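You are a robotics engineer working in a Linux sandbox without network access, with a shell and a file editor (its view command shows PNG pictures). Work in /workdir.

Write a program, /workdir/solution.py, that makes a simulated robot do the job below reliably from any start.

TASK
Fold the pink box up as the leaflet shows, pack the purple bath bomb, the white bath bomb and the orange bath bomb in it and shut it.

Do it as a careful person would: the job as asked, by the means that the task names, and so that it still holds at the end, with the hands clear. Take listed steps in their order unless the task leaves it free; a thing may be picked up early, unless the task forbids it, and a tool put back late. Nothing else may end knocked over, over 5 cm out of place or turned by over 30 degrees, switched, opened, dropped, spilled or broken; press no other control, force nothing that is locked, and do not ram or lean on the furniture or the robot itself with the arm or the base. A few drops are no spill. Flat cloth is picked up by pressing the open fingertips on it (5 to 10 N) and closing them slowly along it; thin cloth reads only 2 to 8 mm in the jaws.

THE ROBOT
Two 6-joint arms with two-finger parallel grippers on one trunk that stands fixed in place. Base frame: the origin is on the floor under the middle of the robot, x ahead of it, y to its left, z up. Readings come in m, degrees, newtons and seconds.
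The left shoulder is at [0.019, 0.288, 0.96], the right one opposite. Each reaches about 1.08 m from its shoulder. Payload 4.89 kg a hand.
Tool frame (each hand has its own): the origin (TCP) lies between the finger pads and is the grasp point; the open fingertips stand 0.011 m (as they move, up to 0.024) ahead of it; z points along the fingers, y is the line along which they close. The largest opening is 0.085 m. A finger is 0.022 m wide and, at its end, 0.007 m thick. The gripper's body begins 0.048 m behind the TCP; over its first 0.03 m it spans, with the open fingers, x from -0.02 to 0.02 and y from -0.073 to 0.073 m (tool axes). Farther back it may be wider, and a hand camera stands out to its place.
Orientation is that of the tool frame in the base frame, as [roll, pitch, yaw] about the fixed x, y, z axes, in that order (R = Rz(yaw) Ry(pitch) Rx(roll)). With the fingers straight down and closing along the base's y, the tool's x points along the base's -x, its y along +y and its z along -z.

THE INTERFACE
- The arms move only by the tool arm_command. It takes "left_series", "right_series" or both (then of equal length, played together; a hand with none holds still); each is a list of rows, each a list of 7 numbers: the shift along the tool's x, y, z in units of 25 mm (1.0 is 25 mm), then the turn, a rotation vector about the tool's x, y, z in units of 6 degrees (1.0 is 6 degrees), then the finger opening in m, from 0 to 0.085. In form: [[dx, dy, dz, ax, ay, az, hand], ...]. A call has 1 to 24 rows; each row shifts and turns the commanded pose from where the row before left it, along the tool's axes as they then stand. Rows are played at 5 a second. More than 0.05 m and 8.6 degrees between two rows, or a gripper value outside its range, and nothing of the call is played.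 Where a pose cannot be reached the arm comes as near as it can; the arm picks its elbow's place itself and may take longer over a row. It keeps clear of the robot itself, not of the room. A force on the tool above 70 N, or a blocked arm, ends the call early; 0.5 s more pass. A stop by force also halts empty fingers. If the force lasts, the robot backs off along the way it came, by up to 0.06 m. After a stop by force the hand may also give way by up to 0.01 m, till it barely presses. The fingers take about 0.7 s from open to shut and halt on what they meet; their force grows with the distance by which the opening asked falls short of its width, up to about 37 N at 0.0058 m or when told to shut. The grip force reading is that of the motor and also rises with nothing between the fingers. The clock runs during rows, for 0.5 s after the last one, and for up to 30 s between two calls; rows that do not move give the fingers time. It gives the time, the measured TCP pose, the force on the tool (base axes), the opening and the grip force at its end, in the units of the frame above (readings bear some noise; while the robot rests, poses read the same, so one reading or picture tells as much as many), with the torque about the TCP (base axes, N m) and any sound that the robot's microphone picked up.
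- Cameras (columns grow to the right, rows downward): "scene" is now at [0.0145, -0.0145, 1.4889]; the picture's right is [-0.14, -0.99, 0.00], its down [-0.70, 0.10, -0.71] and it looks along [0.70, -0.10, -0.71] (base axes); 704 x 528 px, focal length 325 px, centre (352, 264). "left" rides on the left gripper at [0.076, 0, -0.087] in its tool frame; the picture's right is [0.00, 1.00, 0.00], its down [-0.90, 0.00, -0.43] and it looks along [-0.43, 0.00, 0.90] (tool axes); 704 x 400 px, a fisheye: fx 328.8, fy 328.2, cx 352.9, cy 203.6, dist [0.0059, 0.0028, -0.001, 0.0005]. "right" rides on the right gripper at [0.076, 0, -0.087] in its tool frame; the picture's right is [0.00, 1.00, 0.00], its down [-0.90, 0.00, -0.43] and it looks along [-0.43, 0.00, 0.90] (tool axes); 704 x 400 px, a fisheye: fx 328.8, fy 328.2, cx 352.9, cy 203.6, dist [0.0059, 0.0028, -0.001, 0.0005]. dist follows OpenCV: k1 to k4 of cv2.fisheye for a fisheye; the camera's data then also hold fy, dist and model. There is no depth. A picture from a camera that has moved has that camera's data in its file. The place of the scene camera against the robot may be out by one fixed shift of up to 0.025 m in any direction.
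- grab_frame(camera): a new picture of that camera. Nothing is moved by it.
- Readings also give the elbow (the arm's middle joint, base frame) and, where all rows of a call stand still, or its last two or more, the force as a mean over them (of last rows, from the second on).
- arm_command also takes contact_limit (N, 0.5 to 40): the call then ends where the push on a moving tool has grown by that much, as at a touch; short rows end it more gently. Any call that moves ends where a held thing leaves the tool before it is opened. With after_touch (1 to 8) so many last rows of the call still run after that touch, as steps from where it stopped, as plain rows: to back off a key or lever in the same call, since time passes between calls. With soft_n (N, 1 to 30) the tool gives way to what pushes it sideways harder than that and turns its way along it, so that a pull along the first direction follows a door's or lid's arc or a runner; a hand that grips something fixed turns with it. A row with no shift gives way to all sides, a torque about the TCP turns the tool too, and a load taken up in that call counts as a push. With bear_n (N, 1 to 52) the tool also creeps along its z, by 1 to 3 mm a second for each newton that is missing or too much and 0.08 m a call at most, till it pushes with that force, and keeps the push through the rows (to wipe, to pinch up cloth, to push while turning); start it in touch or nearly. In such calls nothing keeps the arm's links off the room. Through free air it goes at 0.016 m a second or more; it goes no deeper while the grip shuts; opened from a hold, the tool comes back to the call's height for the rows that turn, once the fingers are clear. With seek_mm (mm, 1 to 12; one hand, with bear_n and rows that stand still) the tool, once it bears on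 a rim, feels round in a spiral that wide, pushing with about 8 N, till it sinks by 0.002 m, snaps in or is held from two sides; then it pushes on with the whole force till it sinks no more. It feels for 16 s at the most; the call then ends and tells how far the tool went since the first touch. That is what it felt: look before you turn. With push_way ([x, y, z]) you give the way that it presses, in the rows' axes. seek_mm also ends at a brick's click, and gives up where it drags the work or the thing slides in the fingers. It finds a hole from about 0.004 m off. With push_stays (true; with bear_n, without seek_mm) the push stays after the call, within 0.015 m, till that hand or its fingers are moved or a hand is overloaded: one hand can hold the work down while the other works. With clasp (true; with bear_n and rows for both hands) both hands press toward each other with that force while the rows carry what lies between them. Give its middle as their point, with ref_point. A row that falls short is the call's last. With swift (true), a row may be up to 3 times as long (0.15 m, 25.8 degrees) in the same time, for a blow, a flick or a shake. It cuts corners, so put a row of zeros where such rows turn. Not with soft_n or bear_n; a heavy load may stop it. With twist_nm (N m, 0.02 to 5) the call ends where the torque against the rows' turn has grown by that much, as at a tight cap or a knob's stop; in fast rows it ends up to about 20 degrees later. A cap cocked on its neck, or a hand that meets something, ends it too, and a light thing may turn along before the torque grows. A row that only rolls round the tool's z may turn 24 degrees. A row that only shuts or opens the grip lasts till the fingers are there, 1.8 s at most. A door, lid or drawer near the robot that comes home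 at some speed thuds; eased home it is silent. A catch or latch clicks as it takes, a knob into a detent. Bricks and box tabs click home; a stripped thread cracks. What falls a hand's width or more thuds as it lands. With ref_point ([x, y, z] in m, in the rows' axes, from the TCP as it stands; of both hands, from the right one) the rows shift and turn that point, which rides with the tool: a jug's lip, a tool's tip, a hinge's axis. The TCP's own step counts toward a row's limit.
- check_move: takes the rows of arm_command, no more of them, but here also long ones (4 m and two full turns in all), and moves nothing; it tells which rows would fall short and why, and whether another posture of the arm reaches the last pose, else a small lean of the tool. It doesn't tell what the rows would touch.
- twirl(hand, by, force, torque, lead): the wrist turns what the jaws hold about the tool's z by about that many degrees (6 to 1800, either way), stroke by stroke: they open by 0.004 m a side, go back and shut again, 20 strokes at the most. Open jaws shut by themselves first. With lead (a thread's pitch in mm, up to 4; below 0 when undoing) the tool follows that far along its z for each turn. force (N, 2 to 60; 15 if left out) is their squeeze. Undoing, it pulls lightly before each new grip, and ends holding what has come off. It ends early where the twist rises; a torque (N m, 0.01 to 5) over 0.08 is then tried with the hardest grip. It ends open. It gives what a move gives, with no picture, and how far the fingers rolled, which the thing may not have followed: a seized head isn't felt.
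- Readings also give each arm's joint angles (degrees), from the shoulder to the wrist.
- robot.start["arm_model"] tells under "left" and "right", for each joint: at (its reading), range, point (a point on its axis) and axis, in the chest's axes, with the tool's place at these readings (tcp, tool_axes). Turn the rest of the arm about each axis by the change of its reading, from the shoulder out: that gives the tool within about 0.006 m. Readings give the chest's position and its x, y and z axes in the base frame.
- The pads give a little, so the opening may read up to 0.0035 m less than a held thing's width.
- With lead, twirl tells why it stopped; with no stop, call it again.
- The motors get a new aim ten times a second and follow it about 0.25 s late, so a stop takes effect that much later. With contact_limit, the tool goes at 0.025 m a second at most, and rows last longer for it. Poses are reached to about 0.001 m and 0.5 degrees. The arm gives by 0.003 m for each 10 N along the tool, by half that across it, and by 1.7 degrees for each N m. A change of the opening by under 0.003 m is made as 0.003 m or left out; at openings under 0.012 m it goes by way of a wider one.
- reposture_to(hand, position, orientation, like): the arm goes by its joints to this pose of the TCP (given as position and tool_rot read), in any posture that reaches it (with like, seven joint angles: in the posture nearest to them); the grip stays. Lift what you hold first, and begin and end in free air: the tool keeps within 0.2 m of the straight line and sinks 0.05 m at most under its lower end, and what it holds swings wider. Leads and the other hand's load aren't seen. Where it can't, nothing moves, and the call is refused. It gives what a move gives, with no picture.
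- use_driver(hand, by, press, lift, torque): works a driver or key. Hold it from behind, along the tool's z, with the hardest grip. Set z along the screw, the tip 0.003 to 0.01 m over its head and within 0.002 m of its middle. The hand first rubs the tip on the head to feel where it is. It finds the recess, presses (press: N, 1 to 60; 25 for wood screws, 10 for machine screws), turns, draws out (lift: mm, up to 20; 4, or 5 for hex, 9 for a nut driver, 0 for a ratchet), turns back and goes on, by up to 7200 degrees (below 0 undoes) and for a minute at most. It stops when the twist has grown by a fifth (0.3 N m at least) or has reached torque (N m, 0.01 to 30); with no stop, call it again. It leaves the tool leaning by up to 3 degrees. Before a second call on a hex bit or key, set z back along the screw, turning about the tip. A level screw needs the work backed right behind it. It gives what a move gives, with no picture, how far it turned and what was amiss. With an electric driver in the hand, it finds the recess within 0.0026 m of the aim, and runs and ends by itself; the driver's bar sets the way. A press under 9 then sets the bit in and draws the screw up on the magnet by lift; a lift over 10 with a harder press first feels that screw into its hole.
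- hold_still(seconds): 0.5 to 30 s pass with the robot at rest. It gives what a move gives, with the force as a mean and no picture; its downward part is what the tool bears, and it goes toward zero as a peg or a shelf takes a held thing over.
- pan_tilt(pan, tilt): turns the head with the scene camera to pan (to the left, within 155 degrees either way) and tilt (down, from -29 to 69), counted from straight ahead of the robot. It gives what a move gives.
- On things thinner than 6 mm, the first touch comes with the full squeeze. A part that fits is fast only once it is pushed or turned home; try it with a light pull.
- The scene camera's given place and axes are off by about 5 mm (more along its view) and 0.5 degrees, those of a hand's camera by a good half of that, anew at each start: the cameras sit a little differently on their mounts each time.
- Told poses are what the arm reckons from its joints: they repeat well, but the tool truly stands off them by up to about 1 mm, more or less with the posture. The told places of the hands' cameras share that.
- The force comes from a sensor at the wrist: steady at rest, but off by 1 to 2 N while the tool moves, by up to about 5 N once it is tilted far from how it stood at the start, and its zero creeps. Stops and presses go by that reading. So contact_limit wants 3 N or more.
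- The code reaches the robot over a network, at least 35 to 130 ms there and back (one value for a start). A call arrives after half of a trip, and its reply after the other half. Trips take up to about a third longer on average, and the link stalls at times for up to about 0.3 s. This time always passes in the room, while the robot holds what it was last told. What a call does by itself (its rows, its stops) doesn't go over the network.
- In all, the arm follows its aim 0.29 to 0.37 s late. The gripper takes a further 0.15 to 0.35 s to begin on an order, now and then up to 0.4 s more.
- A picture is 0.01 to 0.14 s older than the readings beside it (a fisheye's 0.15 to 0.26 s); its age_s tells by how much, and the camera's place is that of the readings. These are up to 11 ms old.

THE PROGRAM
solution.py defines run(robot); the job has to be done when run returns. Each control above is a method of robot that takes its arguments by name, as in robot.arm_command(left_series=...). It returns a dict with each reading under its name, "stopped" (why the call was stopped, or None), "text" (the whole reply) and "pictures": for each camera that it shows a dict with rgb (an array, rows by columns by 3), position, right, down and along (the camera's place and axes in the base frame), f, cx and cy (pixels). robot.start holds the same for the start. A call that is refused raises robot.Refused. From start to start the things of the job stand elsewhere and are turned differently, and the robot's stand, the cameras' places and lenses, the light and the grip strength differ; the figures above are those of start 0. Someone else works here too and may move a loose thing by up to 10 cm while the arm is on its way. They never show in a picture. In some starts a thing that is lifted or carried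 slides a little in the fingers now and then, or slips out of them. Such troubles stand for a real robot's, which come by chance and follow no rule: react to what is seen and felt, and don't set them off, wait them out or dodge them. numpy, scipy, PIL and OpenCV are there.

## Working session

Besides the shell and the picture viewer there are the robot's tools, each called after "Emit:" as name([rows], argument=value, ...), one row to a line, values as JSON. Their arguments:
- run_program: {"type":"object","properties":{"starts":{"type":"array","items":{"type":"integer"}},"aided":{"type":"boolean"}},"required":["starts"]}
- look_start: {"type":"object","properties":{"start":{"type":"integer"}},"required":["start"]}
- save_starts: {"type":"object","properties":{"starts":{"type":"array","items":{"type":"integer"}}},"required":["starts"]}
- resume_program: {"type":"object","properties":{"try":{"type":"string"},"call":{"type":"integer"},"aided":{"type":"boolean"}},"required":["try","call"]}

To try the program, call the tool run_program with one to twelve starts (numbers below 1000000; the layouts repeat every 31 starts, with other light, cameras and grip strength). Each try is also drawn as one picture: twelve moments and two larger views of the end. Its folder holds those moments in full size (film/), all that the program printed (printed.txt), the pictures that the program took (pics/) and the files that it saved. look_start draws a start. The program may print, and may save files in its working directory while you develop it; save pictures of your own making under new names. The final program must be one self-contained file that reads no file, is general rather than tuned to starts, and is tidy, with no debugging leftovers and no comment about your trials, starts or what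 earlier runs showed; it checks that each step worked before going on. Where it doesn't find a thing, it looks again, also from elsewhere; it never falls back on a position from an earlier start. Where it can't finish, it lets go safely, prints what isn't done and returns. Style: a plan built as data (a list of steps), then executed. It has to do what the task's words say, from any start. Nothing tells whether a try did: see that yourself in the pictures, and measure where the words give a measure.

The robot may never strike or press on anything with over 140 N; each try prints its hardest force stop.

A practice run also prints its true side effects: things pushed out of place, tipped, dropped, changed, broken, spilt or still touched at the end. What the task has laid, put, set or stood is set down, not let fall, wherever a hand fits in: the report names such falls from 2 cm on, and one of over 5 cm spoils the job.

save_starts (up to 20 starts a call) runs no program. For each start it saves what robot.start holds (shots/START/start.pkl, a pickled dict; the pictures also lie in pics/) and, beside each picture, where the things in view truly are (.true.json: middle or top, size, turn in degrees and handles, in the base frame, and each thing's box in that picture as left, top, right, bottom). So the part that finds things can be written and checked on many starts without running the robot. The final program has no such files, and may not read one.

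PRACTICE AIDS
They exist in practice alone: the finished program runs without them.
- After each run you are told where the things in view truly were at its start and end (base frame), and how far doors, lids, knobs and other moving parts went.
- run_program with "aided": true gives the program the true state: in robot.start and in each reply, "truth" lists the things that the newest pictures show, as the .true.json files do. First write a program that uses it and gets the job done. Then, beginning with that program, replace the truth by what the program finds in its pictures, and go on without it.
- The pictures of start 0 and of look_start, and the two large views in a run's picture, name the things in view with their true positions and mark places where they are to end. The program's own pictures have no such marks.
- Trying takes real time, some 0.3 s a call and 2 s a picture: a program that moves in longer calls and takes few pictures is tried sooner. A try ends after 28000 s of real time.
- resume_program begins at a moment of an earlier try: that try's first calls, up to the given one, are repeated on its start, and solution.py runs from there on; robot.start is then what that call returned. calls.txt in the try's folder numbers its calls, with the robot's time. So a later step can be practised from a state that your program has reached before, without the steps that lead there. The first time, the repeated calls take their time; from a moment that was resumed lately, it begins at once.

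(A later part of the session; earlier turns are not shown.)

```bash
cd /workdir && cat src/g_plan.py src/z_dev.py build; sed -n 295,340p src/f_job.py
```

```text
# ------------------------------------------------------------------------------------ the plan

Step = namedtuple("Step", "title action arguments")
PLAN = [
    Step("find the blank and the bath bombs", Job.survey, ()),
    Step("fold up the near side", Job.fold, ("near side", "tray", 157, 81)),
    Step("fold up the far side", Job.fold, ("far side", "tray", 157, 81)),
    *(Step(f"fold in the {name}", Job.fold_ear, (name,)) for name in EARS),
    Step("prise up the inner wall", Job.prise_open, ("inner wall", "tray", 22.0)),
    Step("roll the front wall over and lock it", Job.lock_front, ()),
    Step("crease the near wing", Job.fold, ("near wing", "wings", 95, 38)),
    Step("fold up the far wing", Job.fold, ("far wing", "wings", 160, 86)),
    Step("fold up the flap", Job.fold, ("flap", "wings", 168, 96)),
    *(Step(f"pack the {colour} bath bomb", Job.pack, (colour,)) for colour in BERTHS),
    Step("make sure that all three lie in the box", Job.check_packing, ()),
    Step("prise up the lid", Job.prise_open, ("lid", "lid", 9.0)),
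    Step("shut the lid", Job.shut, ()),
]


def carry_out(job, step, robot):
    """Tries a step a few times. Tells whether it worked."""
    trouble = None
    for _ in range(5):
        try:
            if trouble and not isinstance(trouble, Retry):
                job.recover()
            step.action(job, *step.arguments)
            return True
        except (Trouble, robot.Refused) as error:
            trouble = error
            print(f"While trying to {step.title}: {trouble}.")
    return False


def run(robot):
    job = Job(robot)
    for index, step in enumerate(PLAN):
        if not carry_out(job, step, robot):
            print(f"Giving up. Not done: {', '.join(rest.title for rest in PLAN[index:])}.")
            break
    else:
        print("The box is folded, packed and shut.")
    try:
        job.withdraw()
    except (Trouble, robot.Refused) as error:
        print(f"The hands could not be taken fully clear: {error}.")

# ================= development overlay
import sys, pickle, time, traceback
np.set_printoptions(precision=4, suppress=True, linewidth=200)
_log = open('log.txt', 'w')
def L(*a):
    _log.write(' '.join(str(x) for x in a) + '\n'); _log.flush()
DEV = dict(job=None, calls=0, T={}, seen=[], pics=[], strict=STRICT, t0=time.time())
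TN = {'near side': 'left side', 'far side': 'right side', 'near wing': 'left lid wing', 'far wing': 'right lid wing', 'flap': 'lid flap',
      **{f'{w} {e} ear': f"{'left' if w == 'near' else 'right'} {e} ear" for w in ('near', 'far') for e in ('back', 'front')},
      **{n: n for n in ('front wall', 'wall top', 'inner wall', 'back wall', 'lid')}}
AB = {n: ''.join(w[0] for w in n.split()) if ' ' in n else n for n in PANELS}
AB.update({'front wall': 'FW', 'back wall': 'BW'})
def _v(a, k=1000, d=1): return '[' + ' '.join(f'{x * k:.{d}f}' for x in a) + ']'
def _note(r):
    t = r.get('truth')
    if t:
        if isinstance(t, dict): t = t.get('things', t)
        for k in t: DEV['T'][k['name']] = k
        DEV['seen'] = [k['name'] for k in t]
def true_angles():
    return {n: DEV['T']['pink box ' + t]['now'] for n, t in TN.items() if 'pink box ' + t in DEV['seen']}
def true_frame():
    T = DEV['T']
    if 'pink box' not in DEV['seen']: return None
    b = T['pink box']; A = [(0, 0)]; B = [b['centre'][:2]]; ta = true_angles()
    loc = {'back wall': (0, .0866), 'front wall': (0, -.0865), 'left side': (-.0815, 0), 'right side': (.0815, 0)}
    if abs(ta.get('back wall', 9)) < 2:
        loc['lid'] = (0, .1377)
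        if abs(ta.get('lid', 9)) < 2: loc['lid flap'] = (0, .3008)
    for k, v in loc.items():
        if 'pink box ' + k in DEV['seen']: A.append(v); B.append(T['pink box ' + k]['pivot'][:2])
    A = np.array(A); B = np.array(B); yaw = b['yaw']
    if len(A) > 2:
        a = A - A.mean(0); bb = B - B.mean(0); yaw = np.degrees(np.arctan2((a[:, 0] * bb[:, 1] - a[:, 1] * bb[:, 0]).sum(), (a * bb).sum()))
    return Frame(*(B.mean(0) - rot(Z, yaw)[:2, :2] @ A.mean(0)), 0.74, yaw)
class Spy:
    def __init__(s, r): s._r = r; s.start = r.start; s.Refused = r.Refused; s.prev = {}
    def __getattr__(s, name):
        f = getattr(s._r, name)
        def call(**kw):
            r = f(**kw); DEV['calls'] += 1; _note(r); job = DEV['job']
            if name in ('arm_command', 'hold_still') and job:
                fr = sys._getframe(1); names = []
                while fr and fr.f_code.co_name != 'carry_out':
                    if fr.f_code.co_name not in ('play', 'move', 'shift', 'wrapped'): names.append(fr.f_code.co_name)
                    fr = fr.f_back
                job.arms.last = r; o = ''
                for h in [h for h in HANDS if h + '_series' in kw or r['stopped']] or HANDS:
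                    tip = job.arms.tip(h)
                    o += f" {h[0]}{_v(job.box.local(tip))} F{_v(job.box.axes.T @ job.arms.force(h), 1)} g{job.arms.gap(h) * 1000:.0f}"
                ta = true_angles(); ch = {AB[n]: round(a) for n, a in ta.items() if abs(a - s.prev.get(n, 0)) > 0.9}
                s.prev.update({n: a for n, a in ta.items() if AB[n] in ch})
                tf = true_frame(); d = job.box.local(tf.origin) if tf else None
                if tf and (np.linalg.norm(d[:2]) > 0.002 or abs(wrap(tf.yaw - job.box.yaw)) > 0.8): o += f" box{_v(d[:2])}{wrap(tf.yaw - job.box.yaw):.1f}"
                ex = [x[:160] for x in r['text'].split('\n') if x and not x.startswith(('time_s', 'left_', 'right_', 'chest', 'head pan', 'left joints', 'right joints'))]
                L(f"  {DEV['calls']} {r['time_s']:.0f}s {'<'.join(names[:2])}{o}", ' '.join(f'{k}:{v}' for k, v in ch.items()), *ex)
            return r
        return call
def _wrap(name, after=None, before=None):
    f = getattr(Job, name)
    def wrapped(self, *a, **k):
        if before: before(self, *a, **k)
        t = time.process_time(); r = f(self, *a, **k); DEV['dt'] = time.process_time() - t
        if after: after(self, r, *a, **k)
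        return r
    setattr(Job, name, wrapped)
def _cmp(job, tag):
    tf, ta = true_frame(), true_angles(); o = f"@({job.state['x']:.3f},{job.state['y']:.3f},{job.state['z']:.4f},{job.state['yaw']:.1f})"
    if tf: o += f" err{_v(tf.local(job.box.origin))}{wrap(job.box.yaw - tf.yaw):.2f}"
    L(f" * {tag} {o}", ' '.join(f"{AB[n]}:{job.state[n]:.0f}" + (f"/{ta[n]:.0f}" if n in ta and abs(ta[n] - job.state[n]) > 1 else '') for n in TN if abs(job.state[n]) > 1 or abs(ta.get(n, 0)) > 2), f"cpu{DEV['dt']:.1f}")
def _pic(job, p, cam):
    tf = true_frame()
    DEV['pics'].append(dict(call=DEV['calls'], cam=cam, last={k: v for k, v in job.arms.last.items() if k not in ('pictures', 'truth')}, data={k: v for k, v in p.data.items() if k != 'rgb'},
                            png=cv2.imencode('.png', p.data['rgb'])[1], state=dict(job.state), bombs={c: tuple(b) for c, b in job.bombs.items()}, carrying=bool(job.carrying),
                            angles=true_angles(), frame=tf and (*tf.origin, tf.yaw), truth={n: DEV['T'][n] for n in DEV['seen'] if 'bomb' in n}))
_wrap('picture', _pic)
_misfit = misfit
def misfit(p, s):
    DEV['mis'] = _misfit(p, s); return DEV['mis']
def _seen(job, r, p, loose=False):
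    _cmp(job, f"see {p.camera} {'ok' if r else 'BAD'} mis{DEV['mis']:.3f}")
_wrap('see_box', _seen, lambda job, *a, **k: DEV['pics'][-1].update(searches=job.shapes))
def _bombs(job, *a):
    o = ''
    for c, b in job.bombs.items():
        t = DEV['T'].get(c + ' bath bomb'); o += f" {c[0]}{_v(job.box.local(b.middle)[:2], d=0)}{'' if b.whole else 'part'}"
        if t: o += f"e{_v((b.middle - t['centre'])[:2], d=0)}" + (f"tilt{t['tilt']}" if t['tilt'] else '')
    L(' * bombs' + o)
_wrap('see_bombs', lambda job, r, *a: r and _bombs(job)); _wrap('overview', _bombs)
def _surv(job, r):
    _cmp(job, 'survey'); L(' * mounts', *[_v([job.state[k] for k in mount(c)][:3]) + _v([job.state[k] for k in mount(c)][3:], 1, 3) for c in CAMERA_SPREADS], 'table', job.table.frame.origin, job.table.frame.yaw, np.round(job.table.ends, 2))
_wrap('survey', _surv)
_wrap('slide', before=lambda job, g: L(' * slide to', g.origin, round(g.yaw, 1)))
_wrap('drag', before=lambda job, g: L(' * drag to', g.origin, round(g.yaw, 1)))
_wrap('recover', before=lambda job: L(' * recover'))
_wrap('pick', before=lambda job, c, g: L(f' * pick {c} az{g.azimuth:.0f} lean{g.lean} w{g.width * 1000:.0f}'))
_wrap('carry', before=lambda job, goal: L(f' * carry to {_v(job.box.local(goal.middle))} az{goal.azimuth - job.box.yaw:.0f}'))
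def _save(job, index):
    d = {k: v for k, v in job.__dict__.items() if k not in ('robot', 'arms', 'stages', 'table', 'held', 'bombs')}
    d['table'] = job.table and dict(job.table.__dict__, frame=(*job.table.frame.origin, job.table.frame.yaw))
    d['held'] = next((k for k, v in globals().items() if k.startswith('HOLD_') and v is job.held), None)
    d['bombs'] = {c: tuple(b) for c, b in job.bombs.items()}; d['aim'] = dict(job.arms.aim); d['index'] = index; d['calls'] = DEV['calls']; d['model'] = job.robot.start['arm_model']
    DEV.setdefault('saves', {})[DEV['calls']] = pickle.loads(pickle.dumps(d))
def _load(job, d):
    d = dict(d); job.arms.aim = d.pop('aim'); DEV['calls'] = d.pop('calls'); index = d.pop('index'); job.robot.start = dict(job.robot.start, arm_model=d.pop('model'))
    t = d.pop('table')
    if t: job.table = Table.__new__(Table); job.table.__dict__.update(t, frame=Frame(*t['frame']))
    h = d.pop('held'); job.held = h and globals()[h]; job.bombs = {c: Bomb(*b) for c, b in d.pop('bombs').items()}
    job.__dict__.update(d); return index
class Halt(Exception): pass
def _step(i, step):
    def action(job, *a):
        _save(job, i); L(f"== {i} {step.title} (call {DEV['calls']}, real {time.time() - DEV['t0']:.0f}s)")
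        if STOP is not None and i >= STOP: raise Halt
        try: getattr(Job, step.action.__name__)(job, *a)
        except Exception as e:
            L('!! ' + type(e).__name__, e)
            if not isinstance(e, (Trouble, Halt)): L(traceback.format_exc()[-900:])
            if DEV['strict'] and not isinstance(e, Retry): raise Halt
            raise
    return step._replace(action=action)
_run, _init = run, Job.__init__
def run(robot):
    global PLAN
    _note(robot.start); spy = Spy(robot); PLAN = [_step(i, s) for i, s in enumerate(PLAN)]
    saved = RESUME and pickle.loads(__import__('zlib').decompress(__import__('base64').b85decode(RESUME)))
    if saved: PLAN = PLAN[saved['index']:]
    def init(job, r):
        _init(job, r); DEV['job'] = job
        if saved: _load(job, saved)
    Job.__init__ = init
    try: _run(spy)
    except Halt: pass
    except Exception: L(traceback.format_exc()); raise
    finally:
        L(f"== end real {time.time() - DEV['t0']:.0f}s", {AB[n]: a for n, a in true_angles().items()})
        pickle.dump(dict(pics=DEV['pics'], saves=DEV.get('saves'), model=spy.start.get('arm_model')), open('dev.pkl', 'wb'))
#!/usr/bin/env python3
# ./build [final] [strict] [stop=N] [resume=RUN:CALL] [extra=file]
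import sys,glob,pickle,zlib,base64
opt=dict((a.split('=')+[True])[:2] for a in sys.argv[1:])
code=''.join(open(f).read() for f in sorted(glob.glob('/workdir/src/[a-y]_*.py')))
if 'final' not in opt:
    res=None
    if 'resume' in opt:
        r,c=opt['resume'].split(':'); d=pickle.load(open(glob.glob(f'/workdir/runs/{r}*')[0]+'/dev.pkl','rb'))['saves'][int(c)]
        res=base64.b85encode(zlib.compress(pickle.dumps(d))).decode()
    code+=f"\nSTRICT={'strict' in opt}\nSTOP={opt.get('stop')}\nRESUME={res!r}\n"
    if 'extra' in opt: code+=open(opt['extra']).read()
    code+=open('/workdir/src/z_dev.py').read()
open('/workdir/solution.py','w').write(code); compile(code,'solution.py','exec'); print(len(code.splitlines()),'lines',len(code),'bytes')
        for hand in HANDS:
            tip, tool, gap = self.arms.way(hand)
            way = start.local(tip), start.axes.T @ tool, gap
            ways[hand] = [start.toward(goal, share).way(way) for share in np.linspace(0, 1, count + 1)[1:]]
        self.arms.play(ways)
        self.adopt({**self.state, **dict(zip(PLACE, (*goal.origin, goal.yaw)))})
        self.arms.play({hand: [(series[-1][0] + Z * 0.02, *series[-1][1:])] for hand, series in ways.items()}, 0.01)

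    # ---- folding

    def meet_edge(self, crease):
        """Pushes a fingertip on the free edge of a flat panel. Gives the radius and the depth that it is sent to."""
        hand, beside, out = crease.hand, crease.length + 0.006, self.box.axes @ crease.out
        self.lower(hand, crease.at(beside, 0.004))
        idle, depth = self.arms.force(hand), 0.0012
        rise = 0.00012 * crease.push * max(out @ heading(bearing(self.arms.tip(hand) - SHOULDER[hand])), 0)
        for _ in range(8):
            radius = crease.length - 0.0004 * crease.push
            self.move(hand, [crease.at(beside, -depth)], 0.003)
            self.move(hand, [crease.at(crease.length, -depth), crease.at(radius, -depth - rise)], 0.003)
            felt = (self.arms.force(hand) - idle) @ out
            short = self.arms.tip(hand) - self.box.point(crease.at(crease.length, 0)[0])
            if felt < 0.45 * crease.push:                     # it has slid over the card
                depth += 0.0015
            elif short @ out > 0.0005 and short[2] < 0.001:   # it may have met the edge of the table
                depth -= 0.0012
            else:
                break
            self.move(hand, [crease.at(beside, max(0.002, -depth))], 0.006)
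            self.follow_holder()
        else:
            raise Retry("the finger does not find the edge of the card")
        for _ in range(2):
            if felt < crease.push - 2:
                radius -= (crease.push - felt) * 0.00055
                self.move(hand, [crease.at(radius, -depth - rise)], 0.003)
                felt = (self.arms.force(hand) - idle) @ out
        return radius, depth + rise

    def prise(self, crease):
        """Carries the free edge of a flat panel up by friction and backs off. Tells whether it came."""
        self.move(crease.hand, crease.prise(*self.meet_edge(crease)))
        loaded = self.arms.force(crease.hand)
        self.move(crease.hand, crease.back_off()[:1], 0.02)
        self.follow_holder()
        return np.linalg.norm(loaded - self.arms.force(crease.hand)) > 4
```

```bash
cd /workdir && ./build stop=14 && cat src/a_core.py | sed -n 1,400p
```

```text
1925 lines 99296 bytes
"""Fold the pink box, pack the three bath bombs in it and shut it.

Lengths are metres and angles degrees. The box frame has its origin on the table under the middle
of the box's floor, y toward the lid and x toward the far side. A "way" is a tuple
(middle of the fingertips, orientation of the tool, opening of the fingers).
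"""
import re
from collections import namedtuple
from copy import copy

import cv2
import numpy as np
from scipy import ndimage
from scipy.spatial.transform import Rotation

X, Y, Z = np.eye(3)
HANDS = ("left", "right")
SIDE = {"left": 1, "right": -1}
OTHER = {"left": "right", "right": "left"}


class Trouble(Exception):
    """A step met something that it did not expect."""


class Retry(Trouble):
    """A step ran through, but its check shows that it has to be done again."""


def sind(angle):
    return np.sin(np.radians(angle))


def cosd(angle):
    return np.cos(np.radians(angle))


def unit(vector):
    return vector / np.linalg.norm(vector, axis=-1, keepdims=True)


def rot(axis, angle):
    return Rotation.from_rotvec(np.asarray(axis, float) * np.radians(angle)).as_matrix()


def heading(angle):
    return np.array([cosd(angle), sind(angle), 0.0])


def bearing(vector):
    return float(np.degrees(np.arctan2(vector[1], vector[0])))


def wrap(angle, period=360.0):
    return (angle + period / 2) % period - period / 2


class Frame:
    """A place on the table: an origin and a turn about the vertical."""

    def __init__(self, x, y, z, yaw):
        self.origin, self.yaw, self.axes = np.array([x, y, z], float), float(yaw), rot(Z, yaw)

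    def point(self, local):
        return self.origin + np.asarray(local, float) @ self.axes.T

    def local(self, point):
        return (np.asarray(point, float) - self.origin) @ self.axes

    def way(self, way):
        return self.point(way[0]), self.axes @ way[1], way[2]

    def toward(self, other, share):
        origin = self.origin + share * (other.origin - self.origin)
        return Frame(*origin, self.yaw + share * wrap(other.yaw - self.yaw))

    def distance(self, other):
        """About how far the corners of the box lie apart in the two places."""
        turn = np.radians(abs(wrap(other.yaw - self.yaw)))
        return float(np.linalg.norm(other.origin - self.origin) + 0.12 * turn)


# ------------------------------------------------------------------------------------ the arms

OPEN = 0.085
FINGER_HALF_WIDTH, FINGER_END = 0.011, 0.007
GIVE = 0.00045                      # how far an arm gives for each newton
SHOULDER = {hand: np.array([0.06, 0.42 * SIDE[hand], 0.96]) for hand in HANDS}
ARM_LENGTH, ARM_OFFSET, WRIST_LINK, TOOL_LENGTH = 0.817, 0.134, 0.1, 0.242
DOWN = np.diag([-1.0, 1.0, -1.0])   # fingers down, closing along y, camera toward the robot
ACROSS = {hand: rot(Z, -90 * SIDE[hand]) @ DOWN for hand in HANDS}   # closing along x


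def finger_reach(gap):
    """How far the fingertips stand ahead of the TCP."""
    return np.sqrt(0.0575 ** 2 - (0.037 - (OPEN - gap) / 2) ** 2) - 0.033


def tip_corners(tool):
    """The corners of the shut fingertips, from their middle."""
    return np.array([[i * FINGER_HALF_WIDTH, j * FINGER_END, 0] for i in (-1, 1) for j in (-1, 1)]) @ tool.T


def wrist_state(hand, tip, tool, gap):
    """The reach that the arm has to spare at these ways, and the angle of its last joint."""
    along = tool[..., 2]
    wrist = tip - along * (finger_reach(np.asarray(gap)) + TOOL_LENGTH)[..., None] - SHOULDER[hand]
    span = np.maximum(np.hypot(wrist[..., 0], wrist[..., 1]), ARM_OFFSET)
    swing = np.arctan2(wrist[..., 1], wrist[..., 0]) + SIDE[hand] * np.arcsin(ARM_OFFSET / span)
    out = np.stack([np.cos(swing), np.sin(swing), 0 * swing], -1)
    link = unit(-along[..., 2:] * out + (along * out).sum(-1, keepdims=True) * Z)
    stretch = np.hypot(np.sqrt(span ** 2 - ARM_OFFSET ** 2) - WRIST_LINK * (link * out).sum(-1),
                       wrist[..., 2] - WRIST_LINK * link[..., 2])
    roll = np.arctan2((link * tool[..., 1]).sum(-1), -(link * tool[..., 0]).sum(-1))
    return ARM_LENGTH - stretch, np.degrees(roll)


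class Arms:
    """Moves the hands along ways given in the base frame."""

    def __init__(self, robot):
        self.robot, self.last, self.sounds = robot, robot.start, ""
        self.aim = {hand: (*self.tcp(hand), min(OPEN, self.gap(hand))) for hand in HANDS}

    def tcp(self, hand):
        turn = Rotation.from_euler("xyz", self.last[hand + "_tool_rot"], degrees=True)
        return np.array(self.last[hand + "_position"]), turn.as_matrix()

    def gap(self, hand):
        return float(self.last[hand + "_finger_gap"])

    def force(self, hand):
        return np.array(self.last[hand + "_contact_force"])

    def tip(self, hand):
        place, tool = self.tcp(hand)
        return place + tool[:, 2] * finger_reach(np.clip(self.gap(hand), 0, OPEN))

    def way(self, hand):
        """The way that the hand was last sent to."""
        place, tool, gap = self.aim[hand]
        return place + tool[:, 2] * finger_reach(gap), tool, gap

    def sync(self, hand):
        self.aim[hand] = (*self.tcp(hand), self.aim[hand][2])

    def rows(self, hand, ways, step):
        """The rows that lead along these ways, each with the way that it reaches."""
        place, tool, _ = self.aim[hand]
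        rows = []
        for tip, goal_tool, gap in ways:
            goal = tip - goal_tool[:, 2] * finger_reach(gap)
            turn = Rotation.from_matrix(tool.T @ goal_tool).as_rotvec(degrees=True)
            count = max(1, int(np.ceil(max(np.linalg.norm(goal - place) / step, np.linalg.norm(turn) / 8))))
            part = Rotation.from_rotvec(turn / count, degrees=True).as_matrix()
            for point in np.linspace(place, goal, count + 1)[1:]:
                row = [float(value) for value in (*tool.T @ (point - place) / 0.025, *turn / count / 6, gap)]
                place, tool = point, tool @ part
                rows.append((row, (place + tool[:, 2] * finger_reach(gap), tool, gap)))
            place, tool = goal, goal_tool
            self.aim[hand] = (place, tool, gap)
        return rows

    def play(self, ways, step=0.04, **options):
        """Plays the ways of one or both hands. Tells whether a touch ended the move."""
        rows = {hand: self.rows(hand, ways[hand], step) for hand in ways}
        count = max(len(series) for series in rows.values())
        for series in rows.values():
            series += [([0.0] * 6 + series[-1][0][6:], series[-1][1])] * (count - len(series))
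        for first in range(0, count, 24):
            call = {hand + "_series": [row for row, _ in rows[hand][first:first + 24]] for hand in rows}
            self.last = self.robot.arm_command(**call, **options)
            text, stopped = self.last["text"], self.last["stopped"]
            self.sounds += "".join(line for line in text.splitlines() if line.startswith("heard"))
            if stopped or "out of reach" in text:
                row = re.search(r"row (\d+)", text)
                done = min(first + (int(row[1]) if row else 1), count)
                rest = {hand: [way for _, way in rows[hand][min(done, count - 1):]] for hand in rows}
                holds = {hand: [self.way(hand)] for hand in HANDS if hand not in rows}
                for hand in rows:
                    self.aim[hand] = (*self.tcp(hand), rows[hand][done - 1][0][6])
                for hand in HANDS if stopped else ():   # a stop ends the push of both hands
                    self.sync(hand)
                if stopped and "left the tool" in stopped:   # a finger that was pushed aside came free
                    if holds:
                        self.play(holds, 0.01)
                    return self.play(rest, step, **options)
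                if stopped and "contact_limit" in options and "changed by" in stopped:
                    return True
                raise Trouble(stopped or "a pose is out of reach")
        return False

    def move(self, hand, ways, step=0.04, **options):
        return self.play({hand: ways}, step, **options)

    def shift(self, hand, by, step=0.04, **options):
        tip, tool, gap = self.way(hand)
        return self.move(hand, [(tip + by, tool, gap)], step, **options)

    def route(self, hand, way, height):
        """Ways that lead to `way` over `height`, within the arm's reach and with its last joint off its ends."""
        tip, tool, gap = self.way(hand)
        start, end = (point + Z * max(0.0, height - point[2]) for point in (tip, way[0]))
        ways = [(start, tool, gap)] if start[2] > tip[2] + 0.005 else []
        shares = np.linspace(0, 1, 9)[:, None]
        turns = Rotation.from_rotvec(shares * Rotation.from_matrix(tool.T @ way[1]).as_rotvec()).as_matrix()
        reach, roll = wrist_state(hand, start + shares * (end - start), tool @ turns, way[2])
        if reach[1:-1].min() < min(0.004, reach[0], reach[-1]) or abs(roll[0] - roll[-1]) > 140:
            middle = (start + end) / 2
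            out = (middle - SHOULDER[hand]) * (X + Y)
            middle = middle - unit(out) * max(0.0, np.linalg.norm(out) - 0.8)
            ways.append((middle, rot(Z, bearing(out)) @ DOWN, way[2]))
        return ways + [(end, *way[1:]), way]

    def travel(self, ways, height):
        """Takes one or both hands through free air to these ways."""
        self.play({hand: self.route(hand, way, height) for hand, way in ways.items()}, 0.045)
        for hand in ways:
            self.sync(hand)

    def wait(self, seconds):
        self.last = self.robot.hold_still(seconds=seconds)
```

Emit:
run_program(starts=[31017], aided=true)

```text
start 31017: the program ran to its end; ended at 608 s after 249 calls; force stops 0; side effects: none; picture: runs/070_start31017/film.png
truly, at the start (base frame, m): pink box middle [0.78, 0.194, 0.741], turned -30.0 degrees; purple bath bomb middle [0.668, -0.111, 0.75], turned 120.0 degrees; pink box inside top [0.781, 0.196, 0.743], turned -30.0 degrees; white bath bomb middle [0.815, -0.081, 0.751], turned -9.0 degrees; orange bath bomb middle [0.579, -0.035, 0.75], turned 62.0 degrees; pink box left back ear middle [0.744, 0.345, 0.741], turned to 0.0 degrees (shut 90.0, open 0.0); pink box left side middle [0.688, 0.248, 0.741], turned to 0.0 degrees (shut 90.0, open 0.0); pink box left lid wing middle [0.809, 0.435, 0.741], turned to 0.0 degrees (shut 90.0, open 0.0); pink box back wall middle [0.837, 0.291, 0.741], turned to -0.0 degrees (shut 90.0, open 0.0); pink box lid middle [0.891, 0.384, 0.741], turned to -0.0 degrees (shut 90.0, open 0.0); pink box inner wall middle [0.694, 0.048, 0.741], turned to -0.0 degrees (shut 90.0, open 0.0); pink box left front ear middle [0.631, 0.151, 0.741], turned to -0.0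 degrees (shut 90.0, open 0.0); pink box wall top middle [0.709, 0.072, 0.741], turned to -0.0 degrees (shut 90.0, open 0.0); pink box front wall middle [0.723, 0.097, 0.741], turned to -0.0 degrees (shut 90.0, open 0.0); pink box lid flap middle [0.943, 0.472, 0.741], turned to 0.0 degrees (shut 90.0, open 0.0); pink box right front ear middle [0.816, 0.043, 0.741], turned to -0.0 degrees (shut 90.0, open 0.0)
truly, at the end (base frame, m): pink box middle [0.616, 0.064, 0.741], turned -42.0 degrees; purple bath bomb middle [0.642, 0.041, 0.753], turned 19.0 degrees; pink box inside top [0.617, 0.065, 0.743], turned -42.0 degrees; white bath bomb middle [0.648, 0.106, 0.754], turned 80.0 degrees; orange bath bomb middle [0.501, -0.104, 0.75], turned 61.0 degrees; pink box wall top middle [0.561, 0.001, 0.793], turned to 83.6 degrees (shut 90.0, open 0.0); pink box right side middle [0.677, 0.009, 0.767], turned to 90.0 degrees (shut 90.0, open 0.0); pink box right back ear middle [0.712, 0.091, 0.767], turned to 87.7 degrees (shut 90.0, open 0.0); pink box left back ear middle [0.632, 0.162, 0.767], turned to 87.7 degrees (shut 90.0, open 0.0); pink box left side middle [0.555, 0.118, 0.767], turned to 90.1 degrees (shut 90.0, open 0.0); pink box inner wall middle [0.563, 0.004, 0.768], turned to 95.6 degrees (shut 90.0, open 0.0); pink box front wall middle [0.558, -0.001, 0.767], turned to 89.5 degrees (shut 90.0, open 0.0); pink box left front ear middle [0.522, 0.036, 0.767], turned to 89.6 degrees (shut 90.0, open 0.0); pink box back wall middle [0.691, 0.147, 0.742], turned to 0.0 degrees (shut 90.0, open 0.0); pink box right lid wing middle [0.821, 0.179, 0.761], turned to 92.5 degrees (shut 90.0, open 0.0); pink box lid middle [0.762, 0.227, 0.742], turned to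 -0.0 degrees (shut 90.0, open 0.0)
truly, parts that move: pink box left back ear turns from 90 (shut) to 0 (open) degrees: 0 at the start, -34.2 to 151.9 on the way, 87.7 at the end; pink box left side turns from 90 (shut) to 0 (open) degrees: 0 at the start, 0 to 148.2 on the way, 90.1 at the end; pink box left lid wing turns from 90 (shut) to 0 (open) degrees: 0 at the start, 0 to 97.8 on the way, 47.7 at the end; pink box back wall turns from 90 (shut) to 0 (open) degrees: -0 at the start, -0.2 to 0.4 on the way, 0 at the end; pink box lid turns from 90 (shut) to 0 (open) degrees: -0 at the start, -0.5 to 0.2 on the way, -0 at the end; pink box inner wall turns from 90 (shut) to 0 (open) degrees: -0 at the start, -0 to 135.3 on the way, 95.6 at the end; pink box left front ear turns from 90 (shut) to 0 (open) degrees: -0 at the start, -34.2 to 156.3 on the way, 89.6 at the end; pink box wall top turns from 90 (shut) to 0 (open) degrees: -0 at the start, -0.4 to 84.9 on the way, 83.6 at the end
```

```bash
cd /workdir && ./build final && md5sum solution.py && ./lg 070 112 250 | cut -c1-170 | grep -v "meet_edge" | head -150
```

```text
1783 lines 90337 bytes
cb7b9e50cbfb3fbae7ac38305929a855  solution.py
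#### /workdir/runs/070_start31017
  112 292s fold_ear<action l[-71.6 -117.3 90.5] F[-1.5 1.4 -0.4] g34 ns:88 nfe:91
  113 296s view<look l[11.3 0.4 182.3] F[-0.6 0.1 0.3] g0
 * see left ok mis0.000 @(0.720,0.176,0.7390,-43.9) err[-0.1 0.3 -1.0]-0.17 ns:88 fs:87 nbe:88 nfe:90 fbe:88 ffe:92 cpu0.6
 * bombs p[162 -235]e[6 5] w[249 -118]e[2 -0] o[43 -246]e[1 4]
== 7 prise up the inner wall (call 114, real 339s)
  115 299s travel<park l[-243.5 22.1 271.7] F[-0.3 0.7 0.0] g0
  116 300s release<hold r[-1.2 -176.5 15.5] F[0.3 -0.0 1.3] g0
  117 303s travel<park r[257.7 -495.3 274.6] F[-0.7 0.2 0.4] g0
  118 306s travel<press l[0.5 19.0 75.6] F[-1.2 1.9 0.6] g0
  119 309s press<hold l[-0.0 19.7 11.7] F[-1.7 1.4 0.8] g0
  120 311s press<hold l[0.3 19.8 4.2] F[-10.7 -6.5 42.6] g0
  121 312s press<hold l[0.2 19.8 4.2] F[-1.3 -2.1 44.8] g0
  122 316s view<look r[10.4 -110.2 181.1] F[-0.7 0.0 0.6] g0
 * see right ok mis0.000 @(0.719,0.175,0.7390,-44.0) err[-0.2 0.3 -1.0]-0.06 ns:88 fs:88 nbe:88 nfe:92/91 fbe:88 ffe:94/92 cpu0.4
 * bombs p[162 -234]e[6 5] w[249 -116]e[2 -0] o[43 -246]e[0 3]
  124 319s travel<travel r[1.2 -204.4 30.9] F[-0.2 0.1 0.5] g0
  128 326s prise<prise_open r[0.2 -168.3 43.5] F[-1.3 -12.4 17.1] g0 box[-0.2 3.2]0.2 wt:5 iw:57
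  129 327s prise<prise_open r[-0.5 -184.1 47.3] F[-0.4 0.3 0.8] g0 box[-0.0 3.4]0.2 wt:0 iw:25
  130 329s view<look r[10.7 -110.7 181.0] F[-0.6 -0.1 0.6] g0
 * see right ok mis0.000 @(0.722,0.177,0.7390,-43.9) err[0.5 0.0 -1.0]-0.13 ns:88 fs:88 nbe:88 nfe:92/91 fbe:87 ffe:94/92 iw:21/25 cpu0.3
 * bombs p[162 -237]e[6 5] w[248 -120]e[2 -0] o[43 -250]e[1 2]
== 8 roll the front wall over and lock it (call 131, real 376s)
  132 333s travel<travel r[-0.7 -214.8 57.0] F[0.1 0.1 1.3] g0
  133 335s lock_front<action r[0.0 -188.1 5.6] F[-0.0 -2.5 1.7] g0 wt:3 iw:31
  134 341s lock_front<action r[0.2 -61.5 71.5] F[-0.4 -0.9 4.6] g0 FW:90 wt:13 iw:56
  135 345s lock_front<action r[31.3 -53.7 51.0] F[-2.4 2.9 1.9] g71 nfe:89 ffe:89 FW:88 wt:10 iw:127
  136 348s lock_front<action r[31.9 -69.5 44.6] F[-2.0 18.6 -3.2] g71 box[-0.7 -3.0]0.0 ns:90 fs:90 FW:91 wt:23 iw:135
  137 352s lock_front<action r[31.2 -77.6 35.5] F[-0.2 10.4 36.1] g74 box[-0.4 -4.0]0.1 wt:70 iw:108
  138 356s lock_front<action l[0.0 17.2 5.2] F[-3.7 1.0 4.9] g0 r[35.6 -78.9 40.0] F[0.1 1.3 1.6] g70 box[0.2 -4.3]0.3 wt:62 iw:116 stopped in row 13 (right hand): the he
  139 357s lock_front<action l[-0.1 17.1 3.9] F[-4.1 -5.0 49.8] g0 box[0.2 -4.3]0.3 iw:117
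  140 361s lock_front<action r[33.7 -80.1 34.6] F[8.2 14.6 41.6] g74 box[-0.2 -5.0]0.0 FW:90 wt:85 iw:96 heard: click, click
  141 363s lock_front<action l[0.5 17.9 5.3] F[-3.5 0.7 5.3] g0 r[30.6 -71.0 41.3] F[-0.7 -0.7 0.7] g70 box[-0.1 -4.0]0.1 wt:84 stopped in row 6 (right hand): the held th
  142 364s lock_front<action l[0.4 17.6 4.1] F[-1.3 -3.4 48.8] g0 box[-0.1 -4.0]0.1
  143 366s lock_front<action r[30.8 -46.3 58.7] F[-0.7 -0.3 0.3] g70 box[-0.1 -4.0]0.1
  144 370s view<look r[9.9 -110.5 182.4] F[0.0 0.3 0.3] g0 box[-0.2 -3.9]0.2
 * see right ok mis0.006 @(0.720,0.175,0.7390,-43.9) err[0.3 1.2 -1.0]-0.12 ns:90 fs:90 nbe:88 nfe:89 fbe:87 ffe:89 FW:90 wt:82/84 iw:97/95 cpu0.4
 * bombs p[161 -235]e[6 5] w[248 -117]e[2 -0] o[43 -247]e[0 2]
== 9 crease the near wing (call 145, real 421s)
  146 373s travel<park r[254.6 -497.2 272.0] F[-0.6 -0.1 0.6] g0
  147 376s travel<park l[-243.8 21.8 270.6] F[-0.1 0.5 0.3] g0 box[-1.4 -1.4]0.1
  148 380s view<find r[168.4 -211.3 113.5] F[-0.6 -0.2 0.2] g0 box[-1.6 -1.4]0.2
 * bombs p[163 -239]e[3 1] w[248 -117]e[2 -0] o[46 -249]e[1 -1]
 * pick purple az60 lean0 w50
  150 382s travel<pick r[166.7 -232.7 37.0] F[-0.6 0.0 0.9] g62 box[-1.6 -1.4]0.2
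  151 384s pick<set_aside r[167.7 -232.4 6.2] F[-0.8 0.1 0.7] g62 box[-1.6 -1.4]0.2
  152 386s pick<set_aside r[167.6 -232.5 4.1] F[-0.6 0.0 3.4] g50 box[-1.6 -1.4]0.2
 * carry to [162.9 -342.7 0.0] az101
  153 388s carry<set_aside r[162.8 -342.9 41.9] F[-0.4 0.0 0.4] g50 box[-1.4 -1.4]0.1
  154 391s touch_down<set_down l[-243.8 21.8 270.6] F[0.2 0.6 0.1] g0 r[163.0 -342.9 4.2] F[-0.6 0.0 1.7] g50 box[-1.4 -1.4]0.1  TOUCH2r
  155 393s set_down<set_aside r[163.0 -342.9 6.2] F[-0.6 -0.1 0.8] g60 box[-1.4 -1.4]0.1
  156 394s set_down<set_aside r[162.5 -343.2 36.3] F[-0.4 -0.1 0.0] g60 box[-1.4 -1.4]0.1
  157 397s travel<park r[254.3 -497.1 272.1] F[-0.9 0.2 0.5] g0 box[-1.4 -1.4]0.1
  158 400s view<find r[49.0 -224.6 113.7] F[0.1 -0.4 0.6] g0 box[-1.4 -1.4]0.1
 * bombs p[157 -349]e[5 1] w[247 -120]e[-0 -1] o[43 -251]e[-2 -1]
 * pick orange az60 lean0 w43
  160 402s travel<pick r[43.7 -251.2 35.4] F[-0.3 0.3 1.0] g54 box[-1.4 -1.4]0.1
  161 404s pick<set_aside r[42.9 -250.5 6.7] F[-0.8 0.0 0.7] g54 box[-1.4 -1.4]0.1
  162 406s pick<set_aside r[42.9 -250.5 5.0] F[-0.6 -0.1 0.5] g43 box[-1.4 -1.4]0.1
 * carry to [35.4 -354.3 0.0] az103
  163 408s carry<set_aside r[35.3 -354.3 42.4] F[0.1 -0.1 0.3] g43 box[-1.4 -1.4]0.1
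  164 411s touch_down<set_down l[-243.7 21.7 270.6] F[-0.8 -0.1 -0.1] g0 r[35.6 -353.6 5.2] F[-0.2 0.2 1.1] g43 box[-1.4 -1.4]0.1  TOUCH2r
  165 413s set_down<set_aside r[35.6 -353.6 6.7] F[-0.2 -0.2 0.3] g52 box[-1.4 -1.4]0.1
  166 414s set_down<set_aside r[35.5 -354.1 36.3] F[-0.7 0.0 0.4] g52 box[-1.4 -1.4]0.1
  167 417s travel<park r[255.0 -497.5 272.5] F[-0.6 0.1 0.5] g0 box[-1.4 -1.4]0.1
 * drag to [0.62  0.065 0.739] -41.0
  168 421s travel<travel r[-83.8 -31.0 63.6] F[-0.3 -0.1 1.3] g28 box[-1.4 -1.4]0.1
  169 422s lower<drag r[-81.3 -29.8 36.3] F[-0.0 -0.6 1.3] g28 box[-1.4 -1.4]0.1
  170 425s drag<place r[-81.5 -29.5 35.8] F[0.0 0.0 1.0] g3
  171 428s drag<place r[-76.0 -183.3 36.1] F[-0.1 0.1 1.0] g3 box[3.8 -151.8]2.5
  172 431s drag<place r[-81.9 -31.2 90.0] F[0.3 -0.4 0.4] g28 box[-0.5 -3.1]-0.4
  173 434s travel<park r[231.8 -363.4 271.0] F[-0.4 0.5 0.6] g0 box[-0.3 -3.1]-0.3
  174 436s view<look l[10.7 79.9 181.9] F[-0.9 0.6 0.0] g0 box[-0.4 -3.1]-0.5
 * see left ok mis0.000 @(0.618,0.063,0.7390,-41.4) err[0.1 0.4 -1.0]0.08 ns:90 fs:90 nbe:88 nfe:89 fbe:88 ffe:89 FW:90 wt:82/84 iw:97/95 cpu0.4
 * bombs p[143 -200]e[6 5] w[244 21]e[-0 -1] o[22 -200]e[1 3]
  176 439s travel<park l[-239.9 185.4 272.0] F[-0.6 0.3 0.0] g0
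  177 443s travel<press r[1.7 190.8 73.9] F[-0.2 -0.1 1.6] g0
  178 446s press<hold r[-0.4 189.8 11.2] F[0.4 0.0 1.7] g0
  179 448s press<hold r[0.3 190.3 4.1] F[-3.0 -6.5 30.8] g0
  180 449s press<hold r[0.3 190.3 4.2] F[-0.3 -3.9 40.0] g0
  181 452s view<look l[12.0 218.8 180.5] F[-1.3 0.4 0.1] g0
 * see left ok mis0.000 @(0.618,0.064,0.7390,-41.4) err[-0.4 0.6 -1.0]-0.06 ns:90 fs:90 nbe:88 nfe:89 fbe:88 ffe:89 FW:91 wt:82/84 iw:97/95 cpu0.4
  183 456s travel<travel l[-133.3 224.0 34.1] F[-1.5 0.7 -0.2] g0
  187 464s prise<fold l[-98.8 225.2 38.7] F[-14.9 -1.0 16.3] g0 nw:62
  188 465s prise<fold l[-109.0 224.8 46.3] F[-0.9 0.3 0.5] g0 nw:28
  189 466s fold<action l[-133.9 224.3 36.9] F[-0.7 0.5 0.4] g0
  190 469s fold<action l[-82.8 224.6 36.1] F[-4.9 -0.2 -0.2] g0 nw:98
  191 472s fold<action l[-139.6 224.8 93.0] F[-1.0 0.6 0.6] g0 nw:48
  192 475s view<look l[10.2 220.1 182.4] F[-0.4 0.2 -0.7] g0
 * see left ok mis0.000 @(0.619,0.063,0.7390,-42.3) err[-0.1 0.2 -1.0]-0.09 ns:90 fs:90 nw:46/48 nbe:88 nfe:89 fbe:88 ffe:89 FW:91 wt:82/84 iw:97/95 cpu0.6
== 10 fold up the far wing (call 193, real 519s)
  194 480s travel<travel l[133.0 224.1 34.0] F[-0.8 0.7 0.6] g0
  199 488s prise<fold l[100.4 225.2 36.8] F[14.4 0.2 12.3] g0 box[-2.6 -0.3]0.7 fw:53
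  200 489s prise<fold l[108.4 224.3 45.9] F[-1.4 1.4 -0.2] g0 box[-2.6 -0.3]0.7 fw:23
  201 490s fold<action l[133.3 223.6 35.7] F[-0.4 1.1 1.1] g0 box[2.4 -0.1]0.7
  202 496s fold<action l[53.1 224.5 18.2] F[1.1 1.2 4.4] g0 box[2.4 -0.1]0.7 fw:154
  203 506s wait<fold l[53.0 224.5 17.9] F[0.9 0.9 4.0] g0 r[0.2 190.1 4.2] F[-3.2 -2.5 40.2] g0 box[2.7 0.0]0.8 fw:155
  204 509s fold<action l[113.6 224.4 92.1] F[-0.7 0.7 0.4] g0 box[2.7 0.0]0.8 fw:92
  205 512s view<look l[10.5 220.6 180.9] F[0.2 -0.2 -1.1] g0 box[2.7 0.0]0.8
 * see left ok mis0.000 @(0.617,0.066,0.7390,-41.6) err[-0.7 0.6 -1.0]-0.15 ns:90 fs:90 nw:46/48 fw:91/92 nbe:88 nfe:89 fbe:88 ffe:89 FW:91 wt:82/84 iw:97/96 cpu0.6
== 11 fold up the flap (call 206, real 557s)
  207 515s travel<travel l[0.0 355.6 31.7] F[-0.5 0.5 0.0] g0
  212 524s prise<fold l[-0.6 325.9 35.7] F[-3.7 14.9 17.9] g0 flap:59
  213 525s prise<fold l[-0.6 332.7 42.4] F[-1.3 -0.2 0.3] g0 flap:27
  214 526s fold<action l[-0.0 358.2 33.2] F[-1.0 0.5 0.3] g0
  215 531s fold<action l[-0.4 276.0 9.9] F[0.3 2.2 3.4] g0 flap:165
  216 542s wait<fold l[-0.4 276.0 9.6] F[0.8 1.7 2.8] g0 r[0.6 189.7 4.2] F[-2.6 -2.5 40.2] g0
  217 544s fold<action l[-0.4 338.2 89.3] F[-0.6 0.5 -0.3] g0 flap:99
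  218 546s view<look l[10.3 220.5 180.4] F[-0.4 0.6 -0.2] g0
 * see left ok mis0.000 @(0.618,0.066,0.7390,-41.5) err[0.2 0.9 -1.0]0.02 ns:90 fs:90 nw:46/48 fw:91/92 flap:101/99 nbe:88 nfe:89 fbe:88 ffe:89 FW:91 wt:82/84 iw:97/96 cp
== 12 pack the purple bath bomb (call 219, real 594s)
  220 549s travel<park l[-238.2 182.5 272.1] F[-0.1 -0.1 -0.5] g0
  221 554s travel<park r[238.6 -356.4 274.0] F[-0.5 0.1 0.3] g0 box[-0.0 -2.9]-0.3
  222 556s view<find r[155.5 -180.6 112.1] F[-0.6 -0.4 0.3] g0 box[0.1 -2.8]-0.3
 * bombs p[145 -206]e[3 2] w[246 20]e[-0 -1] o[20 -203]e[-3 4]
 * pick purple az60 lean0 w50
  224 558s travel<pick r[151.1 -198.8 36.2] F[-0.6 -0.0 1.3] g62 box[0.1 -2.8]-0.3
  225 560s pick<put_in r[150.3 -199.6 6.6] F[-0.4 0.0 0.7] g62 box[0.1 -2.8]-0.3
  226 562s pick<put_in r[150.2 -199.8 3.8] F[-0.9 0.3 1.1] g50 box[0.1 -2.8]-0.3
 * carry to [45.0 -12.0 2.8] az0
  227 566s carry<bring r[115.3 -137.5 42.7] F[-0.6 -0.1 0.2] g50 box[0.1 -2.8]-0.3
  228 569s carry<bring r[44.9 -11.9 73.0] F[-0.6 -0.1 0.2] g50 box[0.1 -2.8]-0.3
 * see right ok mis0.010 @(0.616,0.065,0.7390,-41.7) err[-0.7 1.9 -1.0]0.07 ns:89 fs:90 nw:46 fw:91/92 flap:101 nbe:88 nfe:89 fbe:87 ffe:89 FW:89 wt:82/84 iw:97/96 cpu0.4
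 * carry to [45.0 -12.0 2.8] az0
  230 570s carry<bring r[45.2 -11.4 71.7] F[-0.4 0.0 0.5] g50
  231 574s touch_down<set_down l[-237.7 183.6 271.3] F[-0.8 0.1 -0.4] g0 r[45.3 -11.8 6.9] F[-0.9 0.3 2.2] g50  TOUCH2r
  232 576s set_down<put_in r[45.3 -11.8 8.7] F[-0.7 0.0 1.0] g58
  233 577s set_down<put_in r[45.1 -11.6 38.7] F[-0.5 -0.0 0.4] g58
  234 579s view<look r[11.1 20.0 181.1] F[-0.7 0.3 0.3] g0
 * see right ok mis0.000 @(0.617,0.065,0.7390,-41.6) err[0.0 1.9 -1.0]0.15 ns:89 fs:90 nw:46 fw:91/92 flap:101 nbe:88 nfe:89 fbe:88 ffe:89 FW:90 wt:82/84 iw:97/96 cpu0.4
 * bombs p[38 -4]e[1 -5] w[246 21]e[-0 -1] o[24 -200]e[1 3]
== 13 pack the white bath bomb (call 235, real 625s)
  236 583s view<find r[255.7 43.0 114.1] F[-0.7 0.2 0.8] g0 box[0.0 -2.0]-0.1
 * bombs p[38 -4]e[1 -5] w[244 22]e[-1 -0] o[24 -200]e[1 3]
 * pick white az-40 lean0 w49
  238 586s travel<pick r[245.1 22.9 36.5] F[-1.1 0.2 0.7] g60 box[0.0 -2.1]-0.0
  239 588s pick<put_in r[243.9 22.0 6.0] F[-0.5 -0.2 0.5] g60 box[0.0 -2.1]-0.0
  240 590s pick<put_in r[243.9 21.9 3.9] F[-0.7 -0.2 0.7] g48 box[0.0 -2.1]-0.0
 * carry to [-3.0 51.0 2.8] az90
  241 594s carry<bring r[143.5 33.1 42.6] F[-0.4 0.0 0.2] g48
  242 596s carry<bring r[-3.2 49.6 70.6] F[-0.3 0.1 0.0] g48 box[-0.1 -2.0]-0.1
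 * see right ok mis0.000 @(0.616,0.065,0.7390,-41.6) err[-0.8 1.4 -1.0]0.11 ns:89 fs:89 nw:46 fw:91 flap:101 nbe:89 nfe:89 fbe:89 ffe:89 FW:90 wt:82/84 iw:97/96 cpu0.4
 * carry to [-3.0 51.0 2.8] az90
  244 598s carry<bring r[-3.5 50.1 69.2] F[-0.6 0.2 0.1] g48
  245 601s touch_down<set_down l[-237.3 184.5 271.2] F[-0.7 0.7 0.2] g0 r[-3.3 50.3 6.8] F[-0.8 -0.2 1.4] g48  TOUCH2r
  246 603s set_down<put_in r[-3.3 50.3 8.8] F[-0.7 -0.2 1.0] g58
  247 604s set_down<put_in r[-3.4 50.1 38.4] F[-0.4 -0.4 0.6] g58
  248 608s view<look r[9.6 19.9 181.0] F[-0.3 0.1 0.3] g0
 * see right ok mis0.000 @(0.617,0.065,0.7390,-41.7) err[-0.1 1.8 -1.0]0.09 ns:89 fs:90 nw:46 fw:92 flap:101 nbe:89 nfe:89 fbe:88 ffe:89 FW:90 wt:82/84 iw:97/96 cpu0.4
 * bombs p[38 -4]e[1 -5] w[-5 52]e[-0 1] o[24 -200]e[1 3]
```

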